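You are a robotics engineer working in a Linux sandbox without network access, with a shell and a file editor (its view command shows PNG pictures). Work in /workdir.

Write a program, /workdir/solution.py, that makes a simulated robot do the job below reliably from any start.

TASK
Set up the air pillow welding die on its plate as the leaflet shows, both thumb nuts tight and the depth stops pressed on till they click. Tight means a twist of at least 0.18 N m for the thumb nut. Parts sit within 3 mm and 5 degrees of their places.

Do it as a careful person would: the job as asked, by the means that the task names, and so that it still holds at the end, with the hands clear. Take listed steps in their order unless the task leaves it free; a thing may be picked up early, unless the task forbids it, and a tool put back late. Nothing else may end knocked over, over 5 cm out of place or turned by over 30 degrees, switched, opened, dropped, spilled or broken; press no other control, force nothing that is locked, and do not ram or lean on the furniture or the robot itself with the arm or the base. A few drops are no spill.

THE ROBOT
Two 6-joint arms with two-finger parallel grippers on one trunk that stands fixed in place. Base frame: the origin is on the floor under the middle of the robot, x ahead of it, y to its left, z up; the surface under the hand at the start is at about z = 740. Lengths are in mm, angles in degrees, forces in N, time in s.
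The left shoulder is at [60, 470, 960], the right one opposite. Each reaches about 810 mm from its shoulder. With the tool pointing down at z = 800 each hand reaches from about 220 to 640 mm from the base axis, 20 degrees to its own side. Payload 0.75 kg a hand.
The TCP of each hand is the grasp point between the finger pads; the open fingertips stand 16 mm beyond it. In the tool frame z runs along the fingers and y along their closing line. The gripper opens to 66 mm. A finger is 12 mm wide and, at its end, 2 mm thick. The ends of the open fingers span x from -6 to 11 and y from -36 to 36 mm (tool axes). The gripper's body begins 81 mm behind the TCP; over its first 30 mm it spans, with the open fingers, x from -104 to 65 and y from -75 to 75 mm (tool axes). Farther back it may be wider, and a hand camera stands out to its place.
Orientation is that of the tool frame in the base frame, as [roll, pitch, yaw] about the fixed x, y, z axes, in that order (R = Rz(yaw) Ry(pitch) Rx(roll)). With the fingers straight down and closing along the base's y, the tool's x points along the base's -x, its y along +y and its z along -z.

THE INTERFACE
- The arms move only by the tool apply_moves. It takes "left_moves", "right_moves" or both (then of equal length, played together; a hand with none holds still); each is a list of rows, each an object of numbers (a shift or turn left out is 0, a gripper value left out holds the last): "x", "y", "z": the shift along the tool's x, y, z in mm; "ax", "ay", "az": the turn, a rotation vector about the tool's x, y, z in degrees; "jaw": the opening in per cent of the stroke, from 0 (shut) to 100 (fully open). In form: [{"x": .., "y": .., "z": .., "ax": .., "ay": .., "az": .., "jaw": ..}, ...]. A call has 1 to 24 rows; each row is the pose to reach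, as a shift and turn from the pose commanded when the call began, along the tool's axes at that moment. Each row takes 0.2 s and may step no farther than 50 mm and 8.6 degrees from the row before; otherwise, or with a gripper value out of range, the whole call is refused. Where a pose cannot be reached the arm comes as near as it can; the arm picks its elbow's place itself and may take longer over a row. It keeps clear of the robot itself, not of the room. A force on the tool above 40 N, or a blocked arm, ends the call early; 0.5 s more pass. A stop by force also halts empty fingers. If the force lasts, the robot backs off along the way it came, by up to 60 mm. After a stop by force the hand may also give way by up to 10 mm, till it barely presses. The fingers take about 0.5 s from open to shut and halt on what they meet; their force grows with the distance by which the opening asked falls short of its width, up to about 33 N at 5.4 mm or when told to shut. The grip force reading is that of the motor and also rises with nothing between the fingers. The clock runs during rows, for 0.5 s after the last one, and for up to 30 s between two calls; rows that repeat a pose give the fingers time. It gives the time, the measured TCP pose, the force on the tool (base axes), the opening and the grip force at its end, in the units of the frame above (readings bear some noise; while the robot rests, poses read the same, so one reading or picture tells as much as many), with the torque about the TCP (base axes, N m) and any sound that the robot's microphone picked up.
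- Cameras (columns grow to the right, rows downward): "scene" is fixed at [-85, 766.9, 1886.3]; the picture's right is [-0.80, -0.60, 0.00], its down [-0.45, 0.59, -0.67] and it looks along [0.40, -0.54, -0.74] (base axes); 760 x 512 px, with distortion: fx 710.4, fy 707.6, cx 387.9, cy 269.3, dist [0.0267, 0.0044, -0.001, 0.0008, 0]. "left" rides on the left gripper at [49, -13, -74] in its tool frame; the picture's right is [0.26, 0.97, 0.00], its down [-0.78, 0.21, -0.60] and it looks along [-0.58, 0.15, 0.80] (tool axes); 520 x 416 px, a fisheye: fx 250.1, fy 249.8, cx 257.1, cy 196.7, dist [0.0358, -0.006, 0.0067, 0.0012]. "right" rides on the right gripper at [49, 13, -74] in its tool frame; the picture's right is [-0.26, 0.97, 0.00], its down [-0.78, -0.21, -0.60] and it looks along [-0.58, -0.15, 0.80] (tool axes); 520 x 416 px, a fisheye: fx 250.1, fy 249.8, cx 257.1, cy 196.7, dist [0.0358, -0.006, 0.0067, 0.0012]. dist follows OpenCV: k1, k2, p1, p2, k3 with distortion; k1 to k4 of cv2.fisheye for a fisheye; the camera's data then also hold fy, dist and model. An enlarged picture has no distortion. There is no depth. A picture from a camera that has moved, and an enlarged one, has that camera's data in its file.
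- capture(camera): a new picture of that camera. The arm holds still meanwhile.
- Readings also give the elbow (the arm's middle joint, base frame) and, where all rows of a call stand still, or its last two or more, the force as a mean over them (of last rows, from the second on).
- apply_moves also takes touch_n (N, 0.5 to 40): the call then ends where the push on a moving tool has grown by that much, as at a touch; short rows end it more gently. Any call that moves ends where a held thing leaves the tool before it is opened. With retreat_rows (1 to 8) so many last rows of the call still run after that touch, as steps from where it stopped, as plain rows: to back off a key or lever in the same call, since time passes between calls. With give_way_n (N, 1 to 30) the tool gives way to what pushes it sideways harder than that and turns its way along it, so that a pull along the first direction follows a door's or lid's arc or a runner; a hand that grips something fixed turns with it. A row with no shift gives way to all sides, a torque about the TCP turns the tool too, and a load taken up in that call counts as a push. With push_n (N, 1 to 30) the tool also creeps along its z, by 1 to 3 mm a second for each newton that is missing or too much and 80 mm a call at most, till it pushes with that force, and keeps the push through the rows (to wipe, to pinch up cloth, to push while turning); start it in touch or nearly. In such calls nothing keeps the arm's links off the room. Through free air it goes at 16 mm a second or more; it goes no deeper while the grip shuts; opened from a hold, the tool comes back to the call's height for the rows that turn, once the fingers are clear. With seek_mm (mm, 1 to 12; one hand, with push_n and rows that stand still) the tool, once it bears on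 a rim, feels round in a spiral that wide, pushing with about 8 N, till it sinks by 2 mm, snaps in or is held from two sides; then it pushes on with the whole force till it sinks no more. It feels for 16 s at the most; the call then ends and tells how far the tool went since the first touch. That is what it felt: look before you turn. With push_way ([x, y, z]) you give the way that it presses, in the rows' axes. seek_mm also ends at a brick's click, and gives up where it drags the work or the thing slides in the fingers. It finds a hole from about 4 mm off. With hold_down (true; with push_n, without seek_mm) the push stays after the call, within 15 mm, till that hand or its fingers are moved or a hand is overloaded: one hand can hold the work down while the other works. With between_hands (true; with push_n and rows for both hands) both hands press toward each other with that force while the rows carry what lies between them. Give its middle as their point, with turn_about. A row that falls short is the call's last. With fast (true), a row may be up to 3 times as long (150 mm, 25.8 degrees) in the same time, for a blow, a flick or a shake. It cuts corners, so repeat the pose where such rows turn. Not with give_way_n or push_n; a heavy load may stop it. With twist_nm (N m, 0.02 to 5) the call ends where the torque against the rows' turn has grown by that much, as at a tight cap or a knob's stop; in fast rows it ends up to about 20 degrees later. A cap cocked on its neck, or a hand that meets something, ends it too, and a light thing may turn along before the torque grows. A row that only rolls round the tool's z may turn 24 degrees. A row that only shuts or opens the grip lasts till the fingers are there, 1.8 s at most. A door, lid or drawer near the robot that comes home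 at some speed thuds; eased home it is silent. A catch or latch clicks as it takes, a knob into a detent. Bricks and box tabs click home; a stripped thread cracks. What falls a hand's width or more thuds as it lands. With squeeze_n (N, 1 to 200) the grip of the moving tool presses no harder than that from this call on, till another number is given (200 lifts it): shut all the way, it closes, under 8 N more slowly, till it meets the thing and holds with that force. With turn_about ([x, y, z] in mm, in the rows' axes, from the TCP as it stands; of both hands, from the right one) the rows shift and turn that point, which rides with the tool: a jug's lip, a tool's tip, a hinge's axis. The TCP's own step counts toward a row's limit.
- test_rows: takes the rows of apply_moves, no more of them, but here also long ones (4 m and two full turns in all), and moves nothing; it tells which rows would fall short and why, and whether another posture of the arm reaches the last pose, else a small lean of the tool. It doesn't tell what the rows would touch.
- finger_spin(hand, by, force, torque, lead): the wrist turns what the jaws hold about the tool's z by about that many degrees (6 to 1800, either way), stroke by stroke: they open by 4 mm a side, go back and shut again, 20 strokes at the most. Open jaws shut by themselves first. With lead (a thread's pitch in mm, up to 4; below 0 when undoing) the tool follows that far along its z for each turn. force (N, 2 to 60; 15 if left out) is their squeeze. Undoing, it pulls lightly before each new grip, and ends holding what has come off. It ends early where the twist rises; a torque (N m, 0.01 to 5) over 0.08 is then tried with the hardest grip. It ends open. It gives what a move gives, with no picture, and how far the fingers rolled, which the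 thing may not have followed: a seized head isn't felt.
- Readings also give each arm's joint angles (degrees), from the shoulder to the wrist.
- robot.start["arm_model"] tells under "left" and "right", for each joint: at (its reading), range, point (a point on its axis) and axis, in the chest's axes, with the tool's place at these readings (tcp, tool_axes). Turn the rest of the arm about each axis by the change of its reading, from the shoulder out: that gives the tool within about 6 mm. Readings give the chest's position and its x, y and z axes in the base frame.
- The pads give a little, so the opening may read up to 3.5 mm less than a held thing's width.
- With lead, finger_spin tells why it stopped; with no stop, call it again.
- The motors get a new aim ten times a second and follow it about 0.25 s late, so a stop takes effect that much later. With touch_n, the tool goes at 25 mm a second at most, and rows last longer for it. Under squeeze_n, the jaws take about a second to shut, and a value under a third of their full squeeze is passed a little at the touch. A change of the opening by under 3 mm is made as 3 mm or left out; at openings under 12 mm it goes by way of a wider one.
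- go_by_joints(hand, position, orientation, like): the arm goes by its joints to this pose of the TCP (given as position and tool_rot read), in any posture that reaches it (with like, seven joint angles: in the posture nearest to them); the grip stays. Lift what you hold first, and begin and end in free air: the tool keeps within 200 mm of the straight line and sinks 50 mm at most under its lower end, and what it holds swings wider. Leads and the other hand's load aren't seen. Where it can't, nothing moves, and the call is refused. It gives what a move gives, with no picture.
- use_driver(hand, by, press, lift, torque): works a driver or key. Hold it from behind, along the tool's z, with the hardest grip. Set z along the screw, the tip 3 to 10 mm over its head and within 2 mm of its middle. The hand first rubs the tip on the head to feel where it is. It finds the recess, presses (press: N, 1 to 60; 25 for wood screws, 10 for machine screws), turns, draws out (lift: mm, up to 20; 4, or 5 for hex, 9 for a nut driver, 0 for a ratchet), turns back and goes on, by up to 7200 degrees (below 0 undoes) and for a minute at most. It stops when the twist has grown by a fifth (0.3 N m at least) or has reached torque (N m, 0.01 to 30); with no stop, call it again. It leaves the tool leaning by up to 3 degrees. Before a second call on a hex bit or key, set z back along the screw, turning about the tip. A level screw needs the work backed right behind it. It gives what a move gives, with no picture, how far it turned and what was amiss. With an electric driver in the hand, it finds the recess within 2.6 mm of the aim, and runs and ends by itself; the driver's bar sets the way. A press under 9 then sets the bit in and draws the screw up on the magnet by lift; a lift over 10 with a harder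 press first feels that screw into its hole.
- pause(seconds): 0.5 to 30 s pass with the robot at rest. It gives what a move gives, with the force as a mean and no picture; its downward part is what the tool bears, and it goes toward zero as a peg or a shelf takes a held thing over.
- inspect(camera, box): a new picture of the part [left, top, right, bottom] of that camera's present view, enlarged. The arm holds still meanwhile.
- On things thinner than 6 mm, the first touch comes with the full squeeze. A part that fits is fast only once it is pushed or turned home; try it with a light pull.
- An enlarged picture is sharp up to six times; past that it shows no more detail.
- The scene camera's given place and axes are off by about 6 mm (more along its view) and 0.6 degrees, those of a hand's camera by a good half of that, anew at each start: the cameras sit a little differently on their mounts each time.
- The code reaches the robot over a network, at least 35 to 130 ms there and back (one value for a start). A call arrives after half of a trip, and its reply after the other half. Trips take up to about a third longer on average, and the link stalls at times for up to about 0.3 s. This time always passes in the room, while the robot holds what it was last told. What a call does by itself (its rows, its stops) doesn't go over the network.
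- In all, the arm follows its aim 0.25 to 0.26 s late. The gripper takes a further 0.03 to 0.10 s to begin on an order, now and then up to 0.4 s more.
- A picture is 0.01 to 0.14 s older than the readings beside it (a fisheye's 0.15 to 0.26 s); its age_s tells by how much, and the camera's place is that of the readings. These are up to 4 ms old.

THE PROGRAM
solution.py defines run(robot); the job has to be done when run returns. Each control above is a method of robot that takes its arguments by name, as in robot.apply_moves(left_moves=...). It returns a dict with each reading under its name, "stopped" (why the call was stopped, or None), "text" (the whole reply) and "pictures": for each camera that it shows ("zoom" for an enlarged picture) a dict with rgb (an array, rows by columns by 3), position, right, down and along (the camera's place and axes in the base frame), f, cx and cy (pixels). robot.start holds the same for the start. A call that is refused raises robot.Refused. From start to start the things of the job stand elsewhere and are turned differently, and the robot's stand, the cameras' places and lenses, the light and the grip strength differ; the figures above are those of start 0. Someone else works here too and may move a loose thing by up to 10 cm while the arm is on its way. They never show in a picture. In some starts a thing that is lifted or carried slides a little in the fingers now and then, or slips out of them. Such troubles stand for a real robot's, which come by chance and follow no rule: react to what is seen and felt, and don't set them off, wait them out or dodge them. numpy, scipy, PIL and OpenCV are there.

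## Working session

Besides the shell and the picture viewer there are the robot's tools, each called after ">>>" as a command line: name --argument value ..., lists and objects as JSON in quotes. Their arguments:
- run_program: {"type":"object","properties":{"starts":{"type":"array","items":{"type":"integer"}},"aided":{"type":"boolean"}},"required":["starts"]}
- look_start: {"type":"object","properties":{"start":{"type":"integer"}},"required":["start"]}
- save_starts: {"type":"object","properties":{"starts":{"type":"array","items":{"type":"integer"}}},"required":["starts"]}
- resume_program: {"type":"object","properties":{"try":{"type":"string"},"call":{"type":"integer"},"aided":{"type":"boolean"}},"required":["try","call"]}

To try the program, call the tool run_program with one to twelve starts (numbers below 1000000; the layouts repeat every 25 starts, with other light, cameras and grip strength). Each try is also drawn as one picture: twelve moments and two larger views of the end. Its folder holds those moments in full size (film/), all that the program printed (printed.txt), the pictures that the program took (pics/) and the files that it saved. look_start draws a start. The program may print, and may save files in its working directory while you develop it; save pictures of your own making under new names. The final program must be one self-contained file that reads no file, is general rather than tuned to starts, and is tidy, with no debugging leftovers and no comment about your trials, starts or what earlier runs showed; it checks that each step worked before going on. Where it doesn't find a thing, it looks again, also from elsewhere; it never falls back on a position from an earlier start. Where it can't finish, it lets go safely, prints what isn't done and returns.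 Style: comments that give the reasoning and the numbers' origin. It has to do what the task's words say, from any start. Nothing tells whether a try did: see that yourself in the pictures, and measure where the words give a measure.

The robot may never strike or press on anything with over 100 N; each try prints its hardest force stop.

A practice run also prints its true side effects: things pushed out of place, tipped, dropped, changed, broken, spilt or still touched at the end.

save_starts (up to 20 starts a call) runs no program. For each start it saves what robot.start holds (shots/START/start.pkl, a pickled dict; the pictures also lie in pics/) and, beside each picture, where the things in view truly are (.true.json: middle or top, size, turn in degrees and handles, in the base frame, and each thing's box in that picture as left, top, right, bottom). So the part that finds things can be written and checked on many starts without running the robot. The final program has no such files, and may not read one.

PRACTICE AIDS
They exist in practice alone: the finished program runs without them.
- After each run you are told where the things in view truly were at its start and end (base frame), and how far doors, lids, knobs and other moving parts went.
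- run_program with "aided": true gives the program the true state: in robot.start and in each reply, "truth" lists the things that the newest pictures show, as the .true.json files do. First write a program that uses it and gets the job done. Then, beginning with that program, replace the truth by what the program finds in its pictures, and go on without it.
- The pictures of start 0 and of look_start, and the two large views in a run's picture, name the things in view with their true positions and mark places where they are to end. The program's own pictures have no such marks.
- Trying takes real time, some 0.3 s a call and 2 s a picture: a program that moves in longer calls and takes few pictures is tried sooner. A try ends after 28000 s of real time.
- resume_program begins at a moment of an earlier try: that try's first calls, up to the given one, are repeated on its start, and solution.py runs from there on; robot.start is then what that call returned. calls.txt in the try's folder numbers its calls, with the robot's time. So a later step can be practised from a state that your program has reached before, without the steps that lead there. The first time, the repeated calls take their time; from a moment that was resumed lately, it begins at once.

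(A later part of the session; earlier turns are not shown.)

```bash
cd /workdir && cat src/vis.py src/job1.py
```

```text
# ---------------------------------------------------------------- shapes
class Piece:
    """A convex lump of one colour: its planes (for rays) and edges (for outlines)."""
    def __init__(self, points, colour):
        self.points, self.colour = np.array(points, float), colour
        hull = ConvexHull(self.points)
        self.planes, face = np.unique(np.round(hull.equations, 4) + 0.0, axis=0, return_inverse=True)
        face = face.ravel()
        edges = [(s[k - 1], s[k - 2], face[i], face[j])
                 for i, s in enumerate(hull.simplices) for k, j in enumerate(hull.neighbors[i])
                 if j > i and face[i] != face[j]]
        self.edges = np.array(edges)
        self.middle = (self.points.min(0) + self.points.max(0)) / 2
        self.radius = np.linalg.norm(self.points - self.middle, axis=1).max()


def box(x0, x1, y0, y1, z0, z1, colour, bevel=0.0):
    lo, hi = np.minimum([x0, y0, z0], [x1, y1, z1]), np.maximum([x0, y0, z0], [x1, y1, z1])
    signs = np.array([[i, j, k] for i in (-1, 1) for j in (-1, 1) for k in (-1, 1)])
    return Piece([(lo + hi) / 2 + s * ((hi - lo) / 2 - bevel * (1 - e)) for s in signs for e in np.eye(3)], colour)


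def peg(x, y, r, z0, z1, colour, top=0.0, foot=0.0):
    a = np.radians(np.arange(0, 360, 10))
    rings = [(r - foot, z0), (r, z0 + foot), (r, z1 - top), (r - top, z1)]
    return Piece([(x + q * np.cos(t), y + q * np.sin(t), z) for q, z in rings for t in a], colour)


def hole(x, r, z):
    """The mouth of a hole, as a thin disc that is darker than the face around it."""
    return peg(x, 0, r, z - 0.1, z + 0.02, 'hole')


def arc_wall(x, y, r0, r1, z0, z1, n=9):
    a = np.radians(np.linspace(0, 90, n + 1))
    return [Piece([(x + r * np.cos(t), y + r * np.sin(t), z) for r in (r0, r1) for t in a[i:i + 2] for z in (z0, z1)],
                  'brass') for i in range(n)]


def rule(half):
    return [box(-half, half, -7.85, 7.85, 0, 8, 'brass', 1.1), box(-half, half, -2.85, 2.85, 6, 34, 'brass', 0.7)]


def finger(side):
    """One finger in the tip frame at zero opening: a wedge whose face toes in by 6 degrees, and its round root."""
    wedge = [(5, 0, 0), (-5, 0, 0), (5, 1.5, 0), (-5, 1.5, 0),
             (19.9, 5, -50), (-23, 5, -50), (14.6, 24.3, -50), (-23, 24.3, -50)]
    root = [(x, y, z) for x in (-23, 14) for y, z in ((5, -50), (24, -50), (31, -56), (34, -66), (30, -88), (9, -88))]
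    return [Piece([(x, side * y, z) for x, y, z in part], 'dark') for part in (wedge, root)]


FINGERS = {side: finger(side) for side in (-1, 1)}
# The rest of the hand in the tip frame: the fingers' rail, the camera in use, and the block opposite to it.
HAND_BODY = [box(-24, 18, -75, 75, -118, -90, 'dark'), box(32, 60, -26, 26, -110, -86, 'dark'),
             box(-124, -20, -27, 27, -152, -106, 'dark'), box(-30, 30, -40, 40, -230, -116, 'dark')]
SHAPES = {
    'corner': [box(-17, 17, -17, 17, 0, 8, 'brass', 1.1)] + arc_wall(-17, -17, 23, 29, 6, 34),
    'long': rule(102.8),
    'short': rule(47.8),
    'ring': [peg(0, 0, 15, 0, 26, 'brass', 0.7, 1.2), hole(0, 11, 26)],
    'button': [peg(0, 0, 9, 0, 26, 'brass', 0.7, 1.2), hole(0, 4.3, 26)],
    'bar': [box(-71, 71, -10, 10, 0, 10, 'blue', 0.3), hole(0, 4.9, 10), hole(45, 3.7, 10), hole(-45, 3.7, 10)],
    'nut': [peg(0, 0, 12.8, 0, 14, 'red', 1.4, 1.4), hole(0, 4.2, 14)],
    'stop': [peg(0, 0, 9, 0, 24, 'pale', 0.8, 0.8)],
    # The plate's outer sides mirror the mat, so they count as green.
    'plate': [box(-99, 99, -171, 171, 0, 10, 'pale')]
             + [box(83.5 * s, 99.8 * s, -171.8, 171.8, 9, 18, 'pale') for s in (-1, 1)]
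             + [box(-90, 90, 138.5 * s, 171.8 * s, 9, 18, 'pale') for s in (-1, 1)]
             + [box(99.8 * s, 100 * s, -172, 172, 0, 17.8, 'green') for s in (-1, 1)]
             + [box(-100, 100, 171.8 * s, 172 * s, 0, 17.8, 'green') for s in (-1, 1)]
             + [box(-66.5, 66.5, -103.5, 103.5, 9, 18, 'pale'), box(-48.5, 48.5, -121.5, 121.5, 9, 18, 'pale')]
             + [peg(x, y, 3, 17, 26, 'dark', 1.4) for x in (-45, 45) for y in (-55, 55)]
             + [peg(x, 0, 4, 17, 30, 'dark', 1.3) for x in (-42, 0, 42)]
             + [peg(50 * s, 156 * s, 4, 17, 30, 'dark', 1.3) for s in (-1, 1)]
             + [peg(-26, 99, 10.6, 17, 28, 'dark', 1.3)]
             + [peg(0, y, 4, 17, 39, 'pale', 1.2) for y in (-55, 55)],
}


# ---------------------------------------------------------------- pictures
class View:
    """A picture with its lens; `pose` is where the camera is believed to be."""
    def __init__(self, picture, camera_pose=None, mat=None):
        self.rgb = picture['rgb'].astype(np.float32)
        self.f = np.array([picture['f'], picture.get('fy', picture['f'])])
        self.c = np.array([picture['cx'], picture['cy']])
        self.model, self.dist = picture.get('model'), picture.get('dist')
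        axes = np.stack([picture[k] for k in ('right', 'down', 'along')], 1)
        self.given = pose(Rot.from_matrix(axes).as_matrix(), picture['position'])
        self.pose = self.given if camera_pose is None else camera_pose
        self.zoom, self.fingers = self.f[0] / 250, []
        self.gain = np.float32([0.6, 1, 0.85] / (table_colour(self.rgb) if mat is None else mat))

    def project(self, P):
        P = (P - self.pose[:3, 3]) @ self.pose[:3, :3]
        r = np.maximum(np.hypot(P[..., 0], P[..., 1]), 1e-9)
        t = np.minimum(np.arctan2(r, P[..., 2]), 1.4)
        if self.model == 'fisheye':
            t = t * np.polyval([*self.dist[::-1], 1], t * t)
        else:
            t = np.tan(t)
        return self.c + self.f * P[..., :2] * (t / r)[..., None]

    def at(self, uv):
        uv = uv.astype(np.float32)
        return cv2.remap(self.rgb, uv[..., 0], uv[..., 1], cv2.INTER_LINEAR)

    def inside(self, uv, margin=3):
        h, w = self.rgb.shape[:2]
        ok = (uv > margin).all(-1) & (uv[..., 0] < w - 1 - margin) & (uv[..., 1] < h - 1 - margin)
        if self.model == 'fisheye':
            ok &= np.linalg.norm(uv - self.c, axis=-1) < 258
        return ok


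def first_hits(eye, rays, bodies):
    """Distance and colour of what each ray from `eye` meets first among bodies (pieces, pose)."""
    depth, colour = np.full(len(rays), np.inf), np.full(len(rays), 'green', dtype=object)
    for pieces, T in bodies:
        o, d = move(inv(T), eye), rays @ T[:3, :3]
        for p in pieces:
            to = p.middle - o
            near = np.flatnonzero(to @ to - np.maximum(d @ to, 0) ** 2 < p.radius ** 2 + 1)
            if not len(near):
                continue
            slope = d[near] @ p.planes[:, :3].T
            slope[slope == 0] = 1e-12
            t = -(p.planes[:, :3] @ o + p.planes[:, 3]) / slope
            enter, leave = np.where(slope < 0, t, -np.inf).max(1), np.where(slope > 0, t, np.inf).min(1)
            hit = (enter < leave) & (enter > 0) & (enter < depth[near])
            depth[near[hit]], colour[near[hit]] = enter[hit], p.colour
    return depth, colour


def outline(view, bodies, others=(), spacing=4.0):
    """Visible points where the bodies' colour should end: places, outward normals, colours in and out."""
    eye = view.pose[:3, 3]
    P, N, inner = [], [], []
    for pieces, T in bodies:
        o = move(inv(T), eye)
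        for p in pieces:
            front = p.planes[:, :3] @ o + p.planes[:, 3] > 0
            e = p.edges[front[p.edges[:, 2]] != front[p.edges[:, 3]]]
            if not len(e):
                continue
            a, along = p.points[e[:, 0]], p.points[e[:, 1]] - p.points[e[:, 0]]
            angle = np.linalg.norm(unit(a + along - o) - unit(a - o), axis=1)
            ends = np.r_[0, np.cumsum(angle)]
            at = np.arange(0.5, ends[-1] * view.f[0] / spacing) * spacing / view.f[0]
            i = np.minimum(np.searchsorted(ends, at) - 1, len(e) - 1)
            q = a[i] + along[i] * ((at - ends[i]) / angle[i])[:, None]
            n = unit(np.cross(along[i], q - o))
            n *= np.sign(((q - p.points.mean(0)) * n).sum(1))[:, None]
            P.append(move(T, q)), N.append(n @ T[:3, :3].T)
            inner += [p.colour] * len(q)
    if not P:
        return [np.zeros(0)] * 4
    P, N, inner = np.vstack(P), np.vstack(N), np.array(inner, dtype=object)
    keep = view.inside(view.project(P))
    P, N, inner = P[keep], N[keep], inner[keep]
    far = np.linalg.norm(P - eye, axis=1)
    px = (far / view.f[0])[:, None]
    everything = list(bodies) + list(others)
    d_out, outer = first_hits(eye, unit(P + 1.5 * px * N - eye), everything)
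    d_in, seen = first_hits(eye, unit(P - 0.7 * px * N - eye), everything)
    keep = (seen == inner) & (outer != inner) & (d_out > far - 1.5) & (np.isfinite(d_in))
    return P[keep], N[keep], inner[keep], outer[keep]


def table_colour(rgb):
    """Mean colour of the green mat, which serves as the reference for white balance and brightness."""
    c = rgb[::4, ::4].reshape(-1, 3).astype(float)
    mat = c[(c[:, 0] < 0.78 * c[:, 1]) & (c[:, 2] < 1.02 * c[:, 1]) & (c[:, 2] > 0.65 * c[:, 1]) & (c[:, 1] > 50)]
    return np.median(mat, axis=0) if len(mat) > 50 else None


def likeness(c):
    """How much each white-balanced colour (the mat reads 0.6, 1, 0.85) looks like each material, 0 to 1."""
    r, g, b = c[..., 0] + 0.02, c[..., 1] + 0.02, c[..., 2] + 0.02
    v, rg, bg = np.maximum(np.maximum(r, g), b), np.log(r / g), np.log(b / g)
    step = lambda x, at, width: expit((x - at) / width)
    lit = step(v, 0.3, 0.05)
    red = step(rg, 0.6, 0.08) * step(bg, -0.6, 0.1)
    blue = step(bg, 0.26, 0.04) * step(-rg, 0.16, 0.04)
    brass = step(-bg, 0.4, 0.06) * step(rg, -0.4, 0.06) * (1 - red) * step(v, 0.12, 0.02)
    rest = (1 - red) * (1 - blue) * (1 - brass)
    green = rest * step(-rg, 0.27, 0.05)
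    return {'red': red, 'blue': blue, 'brass': brass, 'green': green * step(v, 0.2, 0.04),
            'pale': (rest - green) * step(v, 0.45, 0.08), 'dark': (rest - green * lit) * step(-v, -0.55, 0.08)}


def find_edges(view, P, N, inner, outer, span):
    """Searches `span` px along each outline normal for the step from the inner to the outer colour."""
    uv = view.project(P)
    t = unit(view.project(P + 0.1 * np.cross(N, unit(P - view.pose[:3, 3]))) - uv)
    n = np.stack([t[:, 1], -t[:, 0]], 1)
    n *= np.sign((n * (view.project(P + 0.1 * N) - uv)).sum(1))[:, None]
    s = np.arange(-span - 3, span + 3.1, 0.5)
    line = uv[:, None] + n[:, None] * s[:, None]
    c = sum(view.at(line + k * t[:, None]) for k in (-1, 0, 1)) / 3 * view.gain
    like = likeness(c)
    like['hole'] = np.clip(1.6 - 2 * c.sum(2) / (c.sum(2).max(1, keepdims=True) + 0.01), 0, 1)
    # Seen at a grazing angle over the plate, brass mirrors it and is only a little yellower than the plate is.
    blueness = np.log((c[..., 2] + 0.05) / (c[..., 0] + 0.05))
    tinted = expit((blueness.max(1, keepdims=True) - blueness - 0.13) / 0.025) * (outer == 'pale')[:, None]
    like['brass'] = np.maximum(like['brass'], tinted)
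    is_in, is_out = np.zeros(c.shape[:2]), np.zeros(c.shape[:2])
    for name, m in like.items():
        is_in[inner == name], is_out[outer == name] = m[inner == name], m[outer == name]
    slope = np.linalg.norm(c[:, 2:] - c[:, :-2], axis=2)[:, 4:-4]
    fits = np.clip(is_in[:, 1:-9] - is_in[:, 9:-1], 0, 1) * (0.3 + 0.7 * is_out[:, 9:-1]) * view.inside(line[:, 5:-5])
    s = s[5:-5]
    score = fits * np.sqrt(slope) * np.exp(-0.5 * (s / span) ** 2)
    i = 1 + np.argmax(score[:, 1:-1], axis=1)
    k = np.arange(len(P))
    # The centre of the colour slope around the best step gives the edge to a fraction of a pixel.
    j = np.clip(i[:, None] + np.arange(-3, 4), 0, len(s) - 1)
    w = slope[k[:, None], j] ** 3 + 1e-12
    at = (w * s[j]).sum(1) / w.sum(1)
    # Light spills over into the darker side, by about 0.3 px at a black and white edge.
    inside, outside = c[k, i].sum(1), c[k, i + 10].sum(1)
    at -= 0.4 * (inside - outside) / (inside + outside + 0.1)
    return uv + n * at[:, None], n, fits[k, i] > 0.2


class Fit:
    """Pose of a rigid thing, with its covariance (own axes; mm, degrees) and the share of its outline found."""
    def __init__(self, T, cov, share, count):
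        self.T, self.cov, self.share, self.count = T, cov, share, count


def fit_pose(views, group, T0, sigma, others=(), spans=(12, 6, 3, 2), start=None):
    """Fits a group of (pieces, offset) to the pictures, beginning at T0, which is trusted to `sigma`."""
    T, swell = T0 if start is None else start, 0.0
    # A seventh unknown lets all edges lie a little wide or narrow, as gloss makes them: 0.2 mm is likely.
    prior = block_diag(np.diag(1 / np.square(sigma)) if np.ndim(sigma) == 1 else np.linalg.inv(sigma), 1 / 0.2 ** 2)
    for span in spans:
        seen, total = [], 0
        for view in views:
            P, N, inner, outer = outline(view, [(p, T @ o) for p, o in group], view.fingers + list(others))
            total += len(P)
            if len(P):
                uv, n, ok = find_edges(view, P, N, inner, outer, span * view.zoom ** 0.7)
                seen.append((view, move(inv(T), P[ok]), uv[ok], n[ok]))
        if sum(len(s[1]) for s in seen) < 6:
            return Fit(T, np.linalg.inv(prior)[:6, :6], 0.0, 0)
        for scale in (span / 2, span / 3, span / 4, span / 5):
            J, res, w = [], [], []
            for view, Q, uv, n in seen:
                at = view.project(move(T, Q))
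                g = np.stack([((view.project(move(T, Q + 0.05 * e)) - at) * n).sum(1) / 0.05 for e in np.eye(3)], 1)
                J.append(np.c_[g, np.radians(np.cross(Q, g)), np.linalg.norm(g, axis=1)])
                res.append(((at - uv) * n).sum(1) + swell * J[-1][:, 6])
                w.append(1 / (view.zoom * (1 + (res[-1] / (scale * view.zoom ** 0.7)) ** 2)) ** 2)
            J, res, w = np.vstack(J), np.concatenate(res), np.concatenate(w)
            # Neighbouring points share their errors, so each counts as good to 1 px of the whole picture only.
            H = J.T @ (w[:, None] * J) + prior
            change = -np.linalg.solve(H, J.T @ (w * res) + prior @ np.r_[twist(inv(T0) @ T), swell])
            T, swell = T @ untwist(change[:6]), swell + change[6]
    good = sum(int((np.abs(r) < 1.2 * view.zoom ** 0.4).sum())
               for (view, *_), r in zip(seen, np.split(res, np.cumsum([len(s[1]) for s in seen]))))
    fit = Fit(T, np.linalg.inv(H)[:6, :6], good / total, good)
    fit.seen, fit.res, fit.w, fit.swell = seen, res, w, swell  # dev
    return fit


# ---------------------------------------------------------------- finding things
CELL = 2.0
ON_TABLE = [8, 8, 0.7, 0.3, 0.3, 12]


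def clear_of_fingers(view):
    mask = np.ones(view.rgb.shape[:2], np.uint8)
    for pieces, T in view.fingers:
        for p in pieces:
            a, b = p.points[p.edges[:, 0]], p.points[p.edges[:, 1]]
            uv = view.project(move(T, np.vstack([a + (b - a) * k for k in np.linspace(0, 1, 6)])))
            cv2.fillConvexPoly(mask, cv2.convexHull(uv.astype(np.int32)), 0)
    return cv2.erode(mask, np.ones((7, 7)))


def votes(views, P):
    """For each material, in how many views each of the points P shows it."""
    total = {}
    for view in views:
        uv = view.project(P).astype(np.float32)
        sample = lambda image: cv2.remap(image.astype(np.float32), uv[..., 0], uv[..., 1], cv2.INTER_LINEAR)
        weight = view.inside(uv) * sample(clear_of_fingers(view)) * (np.linalg.norm(P - view.pose[:3, 3], axis=-1) < 480)
        like = likeness(view.rgb * view.gain)
        like['green'] *= view.rgb[..., 1] * view.gain[1] > 0.45  # the robot's black parts mirror the mat dimly
        for name, image in like.items():
            total[name] = total.get(name, 0) + weight * sample(image)
    return total


def best_views(views, point, count=3):
    """The views that show a point nearest and clear of the fingers."""
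    def worth(view):
        uv = view.project(point + np.array([[0, 0, 0], [12, 0, 0], [-12, 0, 0], [0, 12, 0], [0, -12, 0], [0, 0, 20]]))
        uv = uv[view.inside(uv, 8)].astype(int)
        return clear_of_fingers(view)[uv[:, 1], uv[:, 0]].sum() / np.linalg.norm(point - view.pose[:3, 3])
    return sorted(views, key=worth, reverse=True)[:count]


def guesses(colour, centre, length, angle):
    """Kinds and poses that could make a blob of that colour and length."""
    for kind, pieces in SHAPES.items():
        size = np.ptp(np.vstack([p.points for p in pieces]), axis=0)
        if kind != 'plate' and pieces[0].colour == colour and 0.6 * size[0] - 6 < length < 1.3 * size[0] + 25:
            for turn in range(0, 360, 45) if kind == 'corner' else (0,):
                yield kind, pose(rz(angle + turn), centre)


def identify(views, colour, cells, others):
    """The kind and pose that fit a blob best, or None."""
    (x, y), (a, b), angle = cv2.minAreaRect(cells.astype(np.float32))
    centre = np.array([x, y, TABLE])
    near = best_views(views, centre + [0, 0, 8])
    fits = [(fit_pose(near, [(SHAPES[kind], np.eye(4))], T, ON_TABLE, others, (10, 5, 3, 2)), kind)
            for kind, T in guesses(colour, centre, max(a, b), angle + 90 * (b > a))]
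    fits = [(fit, kind) for fit, kind in fits if fit.count > 15]
    return max(fits, key=lambda f: f[0].share) if fits else None
```

```bash
cd /workdir && cat src/job2.py src/job3.py
```

```text
# ---------------------------------------------------------------- planning
def cloud(pieces, step):
    """Points all over the pieces' surface."""
    points = []
    for p in pieces:
        axes = [np.linspace(a, b, int((b - a) / step) + 2) for a, b in zip(p.points.min(0), p.points.max(0))]
        grid = np.stack(np.meshgrid(*axes), -1).reshape(-1, 3)
        depth = (grid @ p.planes[:, :3].T + p.planes[:, 3]).max(1)
        points += [grid[(depth < 0.01) & (depth > -step)], p.points]
        if len(p.edges) < 40:
            points += [np.linspace(a, b, int(np.linalg.norm(b - a) / step) + 2) for a, b in p.points[p.edges[:, :2]]]
    return np.vstack(points)


CLOUDS = {kind: cloud(pieces, 1.7) for kind, pieces in SHAPES.items()}
FINGER_CLOUD = {s: cloud(FINGERS[s][:1], 3.5) for s in (-1, 1)}
ROOT_CLOUD = {s: cloud(FINGERS[s][1:], 10) for s in (-1, 1)}
BODY_CLOUD = cloud(HAND_BODY, 14)


class Relief:
    """The height of all that stands on the table, also widened by some safety margins."""
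    CORNER, SIZE = np.array([100.0, -700.0]), (450, 700)

    def __init__(self, bodies, clutter=None):
        top = np.full(self.SIZE, TABLE, np.float32) if clutter is None else clutter.copy()
        for kind, T in bodies:
            P = move(T, CLOUDS[kind])
            np.maximum.at(top, self.cells(P), P[:, 2].astype(np.float32))
        self.top = {r: cv2.dilate(top, cv2.getStructuringElement(cv2.MORPH_ELLIPSE, (r + 1, r + 1))) for r in (2, 6, 12, 24)}

    @classmethod
    def cells(cls, P):
        return tuple(np.clip(np.rint((P[..., :2] - cls.CORNER) / CELL).astype(int), 0, np.array(cls.SIZE) - 1).T)

    @classmethod
    def grid(cls):
        return np.stack(np.meshgrid(*map(np.arange, cls.SIZE), indexing='ij'), -1) * CELL + cls.CORNER

    def gap(self, P, margin):
        return (P[:, 2] - self.top[margin][self.cells(P)]).min()


def hand_points(width):
    shift = {s: np.array([0, s * width / 2, 0]) for s in (-1, 1)}
    return (np.vstack([FINGER_CLOUD[s] + shift[s] for s in shift]),
            np.vstack([ROOT_CLOUD[s] + shift[s] for s in shift] + [BODY_CLOUD]))


class Hold:
    """A way to hold a part: the tip's pose in the part's frame, the width there and the opening to come with."""
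    def __init__(self, point, azimuth, tilt, width, extra=0.0):
        self.T, self.tilt, self.width, self.extra = pose(tool(azimuth, tilt), point), tilt, width, extra
        self.points = {spare: hand_points(width + spare) for spare in (7, 14)}


HOVER = 55  # a part this high clears the others, which are 34 mm high at most, by 21 mm
TILTS = (0, 8, -8, 16, -16, 24, -24, 32, -32, 38, 44, 50)
# The fingertips reach well down a part, so that it may slide a little and still be held.
HOLDS = {
    'corner': [Hold((1.4, 1.4, 19), a, t, 6, abs(t) / 16) for a in (135, -45) for t in TILTS[:5]],
    'long': [Hold((0, 0, 14 + abs(t) / 15), 0, t, 6) for t in TILTS],
    'short': [Hold((0, 0, 14 + abs(t) / 15), 0, t, 6) for t in TILTS],
    'ring': [Hold((0, 0, 7 + abs(t) / 15), 0, t, 30) for t in TILTS],
    'button': [Hold((0, 0, 7 + abs(t) / 15), 0, t, 18) for t in TILTS],
    'stop': [Hold((0, 0, 7 + abs(t) / 15), 0, t, 18) for t in TILTS],
    'bar': [Hold((0, 0, 3 + abs(t) / 15), 0, t, 20) for t in TILTS],
    'nut': [Hold((-2.6, 0, 3), 0, 0, 25)] + [Hold((0, 0, 3 + abs(t) / 15), 0, t, 25) for t in TILTS[1:]],
}
LIKE_AFTER = {'corner': 360, 'long': 180, 'short': 180, 'bar': 180}  # the other parts are round
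TURNS = {kind: np.array([pose(rz(a)) for a in range(0, 360, LIKE_AFTER.get(kind, 10))]) for kind in HOLDS}


class Step:
    """A part's pose over its seat: tipped by `angle` towards `way`, about the point `pivot` mm along that way,
    which is shifted along it and raised. The arm holds to it with `gain`; a `sure` step must be reached."""
    def __init__(self, way, pivot, angle, shift, height, gain=0.8, sure=True):
        way = unit(np.r_[way[:2], 0.0])
        self.T = pose(rotm(angle * np.cross([0, 0, 1], way)), (pivot + shift) * way + [0, 0, height]) @ pose(p=-pivot * way)
        self.angle, self.gain, self.sure = angle, gain, sure


PIN_TOP = {'ring': 10, 'button': 12, 'stop': 12, 'bar': 21, 'nut': 11}  # over the seat


def way_in(kind, hand, seat):
    """The steps by which a part goes onto its seat.

    Pockets and holes are square-edged and only 0.6 to 1 mm wider than what goes in, which is less than the
    arms can hit. So a part comes in tipped and some 2.5 mm off, dips its low edge in, is slid up against the
    wall or pin and then set level. It is tipped towards the shoulder, since that saves reach.
    """
    inward = move(inv(seat), SHOULDER[hand])
    across = np.array([0, np.sign(inward[1])])
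    if kind == 'corner':
        return [Step((1, 1), 24, *step) for step in ((8, -3.2, 12), (8, -3.2, 4.5), (8, 2.5, 4.5), (3, 2, 3, 0.3), (0, 1, -1, 0.3))]
    if kind in ('long', 'short'):  # lengthwise first, to get between the corners' walls
        half = CLOUDS[kind][:, 0].max()
        pitch = np.degrees(4.5 / half)
        return ([Step((1, 0), half, *step) for step in ((pitch, -3, 38), (pitch, -3, 29.5), (pitch, 2, 29.5), (0, 1.5, 26))]
                + [Step(across, 8, *step) for step in ((6, -2.5, 19, 0.5), (12, -2.5, 12), (12, -2.5, 5), (12, 2, 5),
                                                       (5, 2, 3, 0.3), (0, 1, -1, 0.3))])
    top = PIN_TOP[kind]
    on = [(15, 2.3, top + 3), (15, 1.8, top - 2, 0.8, False), (15, -2.5, top - 2.5, 0.3, False), (5, -2, top - 3.5, 0.2, False)]
    if kind == 'bar':  # between the long rules, onto the stud, then from one side of the stud to the other over the two pins
        steps = [(15, 2.3, 31), *on, (0, -1, 14, 0.2), (0, 3, 10, 0.5), (0, 2.5, 6, 0.5, False), (0, -2.5, 5, 0.3, False), (0, -1, -1, 0.3)]
        return [Step(across, 0, *step) for step in steps]
    if kind in ('nut', 'stop'):
        return [Step(inward, 0, *step) for step in (*on, (0, -1, top - 6, 0.2, False), (0, -0.5, top - 4.7, 0.2))]
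    return [Step(inward, 0, *step) for step in (*on, (0, -1, top - 7, 0.2), (0, -0.5, -1, 0.5))]


class Place:
    """Where a part belongs in the plate's frame, and how the part lies there once it is in."""
    def __init__(self, kind, x, y, z, yaw=0):
        self.kind, self.T, self.seat = kind, pose(rz(yaw), (x, y, z)), None


def leaflet():
    """The places in the leaflet's order."""
    return ([Place('corner', 66 * i, 121 * j, 10, yaw) for i, j, yaw in ((1, 1, 0), (-1, 1, 90), (-1, -1, 180), (1, -1, -90))]
            + [Place('long', 75 * s, 0, 10, -90 * s) for s in (1, -1)]
            + [Place('short', 0, 130 * s, 10, 90 - 90 * s) for s in (1, -1)]
            + [Place('ring', -26, 99, 18)]
            + [Place('button', x, 0, 18) for x in (0, 42, -42)]
            + [Place('bar', 0, y, 18) for y in (55, -55)]
            + [Place('nut', 0, y, 28) for y in (55, -55)]
            + [Place('stop', 50 * s, 156 * s, 18) for s in (1, -1)])


def strain(q):
    """How awkward postures are: a straight elbow or wrist, or a joint near its end."""
    _, shoulder, elbow, roll, pitch, spin = np.moveaxis(q, -1, 0)
    over = lambda x: np.maximum(x, 0)
    fine = (shoulder < 66) & (elbow > 32) & (elbow < 170) & (pitch > 10) & (pitch < 120) & (abs(roll) < 165) & (abs(spin) < 165)
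    return np.where(fine, over(50 - elbow) / 12 + over(25 - pitch) / 8 + over(abs(spin) - 145) / 10 + abs(roll) / 60, np.inf)


class Planner:
    """Rates ways for a hand to stand at a part, among the other things."""
    def __init__(self, cal, relief, kind):
        self.cal, self.relief, self.kind, self.turns = cal, relief, kind, TURNS[kind]

    def effort(self, hand, hold, T):
        """What a hold costs, obstacles aside, in each like turn of a part at T (or at each of a stack of poses)."""
        tips = T[..., None, :, :] @ (self.turns @ hold.T)
        return strain(self.cal.joints(hand, tips)) + 6 * (1 - tips[..., 2, 2] ** 2) + hold.extra

    def crowding(self, hand, hold, tip, spare):
        """What it costs to be close to other things, or to be at the end of reach just above."""
        tips, body = (move(tip, P) for P in hold.points[spare])
        if self.relief.gap(tips, 2) < 0.5 or self.relief.gap(body, 6) < 6:
            return np.inf
        return (1.0 * (self.relief.gap(tips, 6) < 0.5) + 0.3 * (self.relief.gap(tips, 12) < 0.5)
                + 1.0 * (self.relief.gap(body, 12) < 14) + 0.1 * strain(self.cal.joints(hand, lifted(tip, HOVER))))

    def rate(self, hand, hold, T, seating):
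        """The best of the part's like turns for this hold: its cost, and the part's pose in that turn."""
        poses = [T] + ([T @ max(way_in(self.kind, hand, T)[::-1], key=lambda step: step.angle).T] if seating else [])
        best, efforts = (np.inf, None), self.effort(hand, hold, np.array(poses)).mean(0)
        for i in np.argsort(efforts):
            if efforts[i] >= best[0]:
                break
            cost = efforts[i] + max(self.crowding(hand, hold, P @ self.turns[i] @ hold.T, 7 if seating else 14) for P in poses)
            if cost < best[0]:
                best = cost, T @ self.turns[i]
        return best

    def ways(self, grips, T, seating=False):
        """Cost and pose for each of the grips (hand, hold) that can work on a part at T."""
        rated = {grip: self.rate(*grip, T, seating) for grip in grips}
        return {grip: way for grip, way in rated.items() if way[0] < np.inf}

    def least(self, ways, spots):
        """For each spot, a lower bound of the cost of a carry between there and one of the ways."""
        return np.min([cost + self.effort(*grip, spots).min(-1) for grip, (cost, _) in ways.items()], axis=0)


class Carry:
    def __init__(self, cost, hand=None, hold=None, start=None, end=None):
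        self.cost, self.hand, self.hold, self.start, self.end = cost, hand, hold, start, end


def best_carry(takes, puts):
    options = [Carry(takes[k][0] + puts[k][0], *k, takes[k][1], puts[k][1]) for k in takes if k in puts]
    return min(options, key=lambda c: c.cost, default=Carry(np.inf))


# ---------------------------------------------------------------- the bench
class Part:
    def __init__(self, kind, T):
        self.kind, self.T = kind, T


def alone(kind):
    return [(SHAPES[kind], np.eye(4))]


def stand(hand, x, y, z, azimuth=0, tilt=0):
    """A pose given for the left hand, mirrored for the right one."""
    return pose(tool(azimuth * SIDE[hand], tilt), (x, y * SIDE[hand], z))


NOTHING = np.zeros((0, 3))
PARK = (280, 480, 960)
PLATE_LOOKS = [(350, 150, 950), (440, 250, 950), (500, 130, 860, -45), (480, 140, 880, -130), (520, 40, 880, -60, 25)]
TABLE_LOOKS = [(560, 270, 950), (680, 330, 900, -20, 30), (600, 430, 930, 0, 15), (470, 440, 950), (330, 430, 950),
               (300, 280, 950, 20)]


class Bench:
    """What stands where, and how the arms get about without touching it."""
    def __init__(self, robot):
        self.rig = Rig(robot)
        self.cal, self.arms = self.rig.cal, self.rig.arms
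        self.loose, self.places = [], leaflet()
        self.clutter = self.free = self.home = None

    def seated(self):
        return [(p.kind, self.cal.plate() @ p.seat) for p in self.places if p.seat is not None]

    def bodies(self, skip=None, plate=True):
        return ([(p.kind, p.T) for p in self.loose if p is not skip] + self.seated()
                + [('plate', self.cal.plate())] * plate)

    def shapes(self, point, skip=None, plate=True):
        """The bodies that may hide something around a point."""
        return [(SHAPES[kind], T) for kind, T in self.bodies(skip, plate) if np.linalg.norm(T[:3, 3] - point) < 300]

    def relief(self, skip=None):
        return Relief(self.bodies(skip), self.clutter)

    def see_plate(self, views, held=()):
        fit = self.rig.see_plate(views, alone('plate'), self.shapes(self.cal.plate()[:3, 3], plate=False) + list(held))
        note('plate', share=fit.share, count=fit.count, x=self.cal.x.copy())  # dev
        return fit.share > 0.5 and fit.count > 40

    def find_plate(self, view):
        """Searches a picture for a pale rectangle of the plate's size with mat around it."""
        P = np.dstack([Relief.grid()[::3, ::3], np.full((150, 234), TABLE + 16)])
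        seen, scores = votes([view], P), []
        offsets = np.stack(np.meshgrid(*[np.arange(-38, 39) * 3 * CELL] * 2, indexing='ij'), -1)
        for yaw in range(-90, 90, 4):
            out = (np.abs(offsets @ rz(yaw)[:2, :2]) - [100, 172]).max(-1)
            score = sum(cv2.filter2D(image, -1, mask / mask.sum(), borderType=cv2.BORDER_CONSTANT) for image, mask in (
                (seen['pale'] + seen['brass'] - seen['green'], (out < 0) & (out > -40)),
                (seen['green'] - seen['pale'], (out > 0) & (out < 25))))
            scores.append((score.max(), *P[np.unravel_index(score.argmax(), score.shape)][:2], yaw))
        before = self.cal.x.copy(), self.cal.P.copy()
        self.cal.x[30:] = max(scores)[1:]
        self.cal.P[30:], self.cal.P[:, 30:] = 0, 0
        self.cal.loosen_plate(20, 5)
        if self.see_plate([view]):
            return True
        self.cal.x, self.cal.P = before
        return False

    def orient_plate(self, views):
        """Only the dark boss, or the valve ring on it, tells the plate's ends apart."""
        seen = votes(views, move(self.cal.plate(), np.array([[[-26, 99, 24], [26, -99, 24]]])))
        boss = (seen['dark'] + seen['brass'] - seen['pale'])[0]
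        self.cal.x[32] = wrap(self.cal.x[32] + 180 * (boss[0] < boss[1]))

    def calibrate_cameras(self):
        for hand, arm in self.arms.items():
            arm.go(stand(hand, *PARK))
        for arm in self.arms.values():
            arm.jaws(66)
            self.rig.see_fingers(arm.look())
            arm.jaws(20)
            self.rig.see_fingers(arm.look(arm.tip[:3, 3], 60))
            arm.jaws(66)

    def survey(self):
        """Looks at the plate, which also calibrates the arms, and then over all the table."""
        views = []
        for hand, arm in self.arms.items():
            for look in PLATE_LOOKS + TABLE_LOOKS:
                arm.go(stand(hand, *look))
                views.append(arm.look())
                if self.home is None:
                    self.home = self.cal.plate() if self.find_plate(views[-1]) else None
                elif look in PLATE_LOOKS:
                    self.see_plate(views[-1:])
            arm.go(stand(hand, *PARK))
        if self.home is None:
            raise Trouble('the plate is not to be seen')
        views = [self.rig.place(view) for view in views]
        self.orient_plate(views)
        self.home = self.cal.plate()
        self.scan(views)

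    def scan(self, views):
        """Finds the loose parts, the bare mat and the clutter: a spot is taken if no view shows mat there."""
        P = np.dstack([Relief.grid(), np.full(Relief.SIZE, TABLE + 4)])
        seen = votes(views, P)
        off_plate = (np.abs(move(inv(self.cal.plate()), P)[..., :2]) > [104, 176]).any(-1)
        against = {'brass': ('green', 'blue', 'red'), 'blue': ('green', 'red'), 'red': ('green', 'blue'), 'pale': ('green', 'blue', 'red', 'brass')}
        self.loose = []
        for colour, rivals in against.items():
            mask = (seen[colour] > 1.2) & (sum(seen[r] for r in rivals) < 0.25 * seen[colour]) & off_plate
            mask = cv2.morphologyEx(mask.astype(np.uint8), cv2.MORPH_CLOSE, np.ones((3, 3)))
            count, label = cv2.connectedComponents(cv2.morphologyEx(mask, cv2.MORPH_OPEN, np.ones((3, 3))))
            for cells in (P[label == i][:, :2] for i in range(1, count)):
                found = identify(views, colour, cells, self.shapes(np.r_[cells[0], TABLE])) if 15 < len(cells) < 2000 else None
                note('blob', colour=colour, at=cells.mean(0), n=len(cells), found=found and (found[1], found[0].share, found[0].count))  # dev
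                if found and found[0].share > 0.55:
                    self.loose.append(Part(found[1], found[0].T))
        known = Relief(self.bodies()).top[24] > TABLE + 1
        self.free = (seen['green'] > 0.5) | known
        other = (sum(seen.values()) > 0.8) & ~self.free & (P[..., 0] > 320) & (np.abs(P[..., 1]) < 560)
        inward = cv2.distanceTransform(cv2.morphologyEx(other.astype(np.uint8), cv2.MORPH_OPEN, np.ones((3, 3))), cv2.DIST_L2, 3)
        # An unknown thing is taken to be as high as a part at its edge, and to rise inward as the leaflet does.
        self.clutter = (TABLE + np.minimum(34 * (inward > 0) + 2.5 * CELL * inward, 300)).astype(np.float32)

    def travel(self, arm, T, load=NOTHING):
        """Goes to T by the joints, over higher waypoints where the straight way would come too low."""
        for other in self.arms.values():
            if other is not arm and np.linalg.norm(other.tip[:3, 3] - stand(other.hand, *PARK)[:3, 3]) > 30:
                self.follow(other, stand(other.hand, *PARK))
        self.follow(arm, T, load)

    def follow(self, arm, T, load=NOTHING):
        relief, points = self.relief(), np.vstack([*hand_points(arm.width), load])[::3]

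        def clear(a, b):
            qa, qb = arm.joints_for(a), arm.joints_for(b)
            between = np.linspace(qa, qb, int(np.abs(qb - qa).max() / 1.5) + 3)[1:-1]
            return min(relief.gap(move(self.cal.tip(arm.hand, q), points), 12) for q in between) > 12

        def raised(a, height):
            """Higher, and as much nearer to the shoulder as the arm's length calls for."""
            a, inward = lifted(a, height), unit(np.r_[[60, 470 * SIDE[arm.hand]] - a[:2, 3], 0])
            while reach(arm.hand, a @ inv(TIP)) > 590:
                a = pose(p=5 * inward) @ a
            return a

        here = arm.tip
        for up, down in ((0, 0), (0, 25), (25, 0), (25, 25), (50, 50), (90, 90), (140, 140)):
            stops = [here] + [raised(here, up)] * (up > 0) + [raised(T, down)] * (down > 0) + [T]
            if clear(stops[up > 0], stops[-1 - (down > 0)]):
                break
        for stop in stops[1:]:
            if arm.go(stop)['stopped']:
                raise Trouble('the arm was stopped on its way')
```

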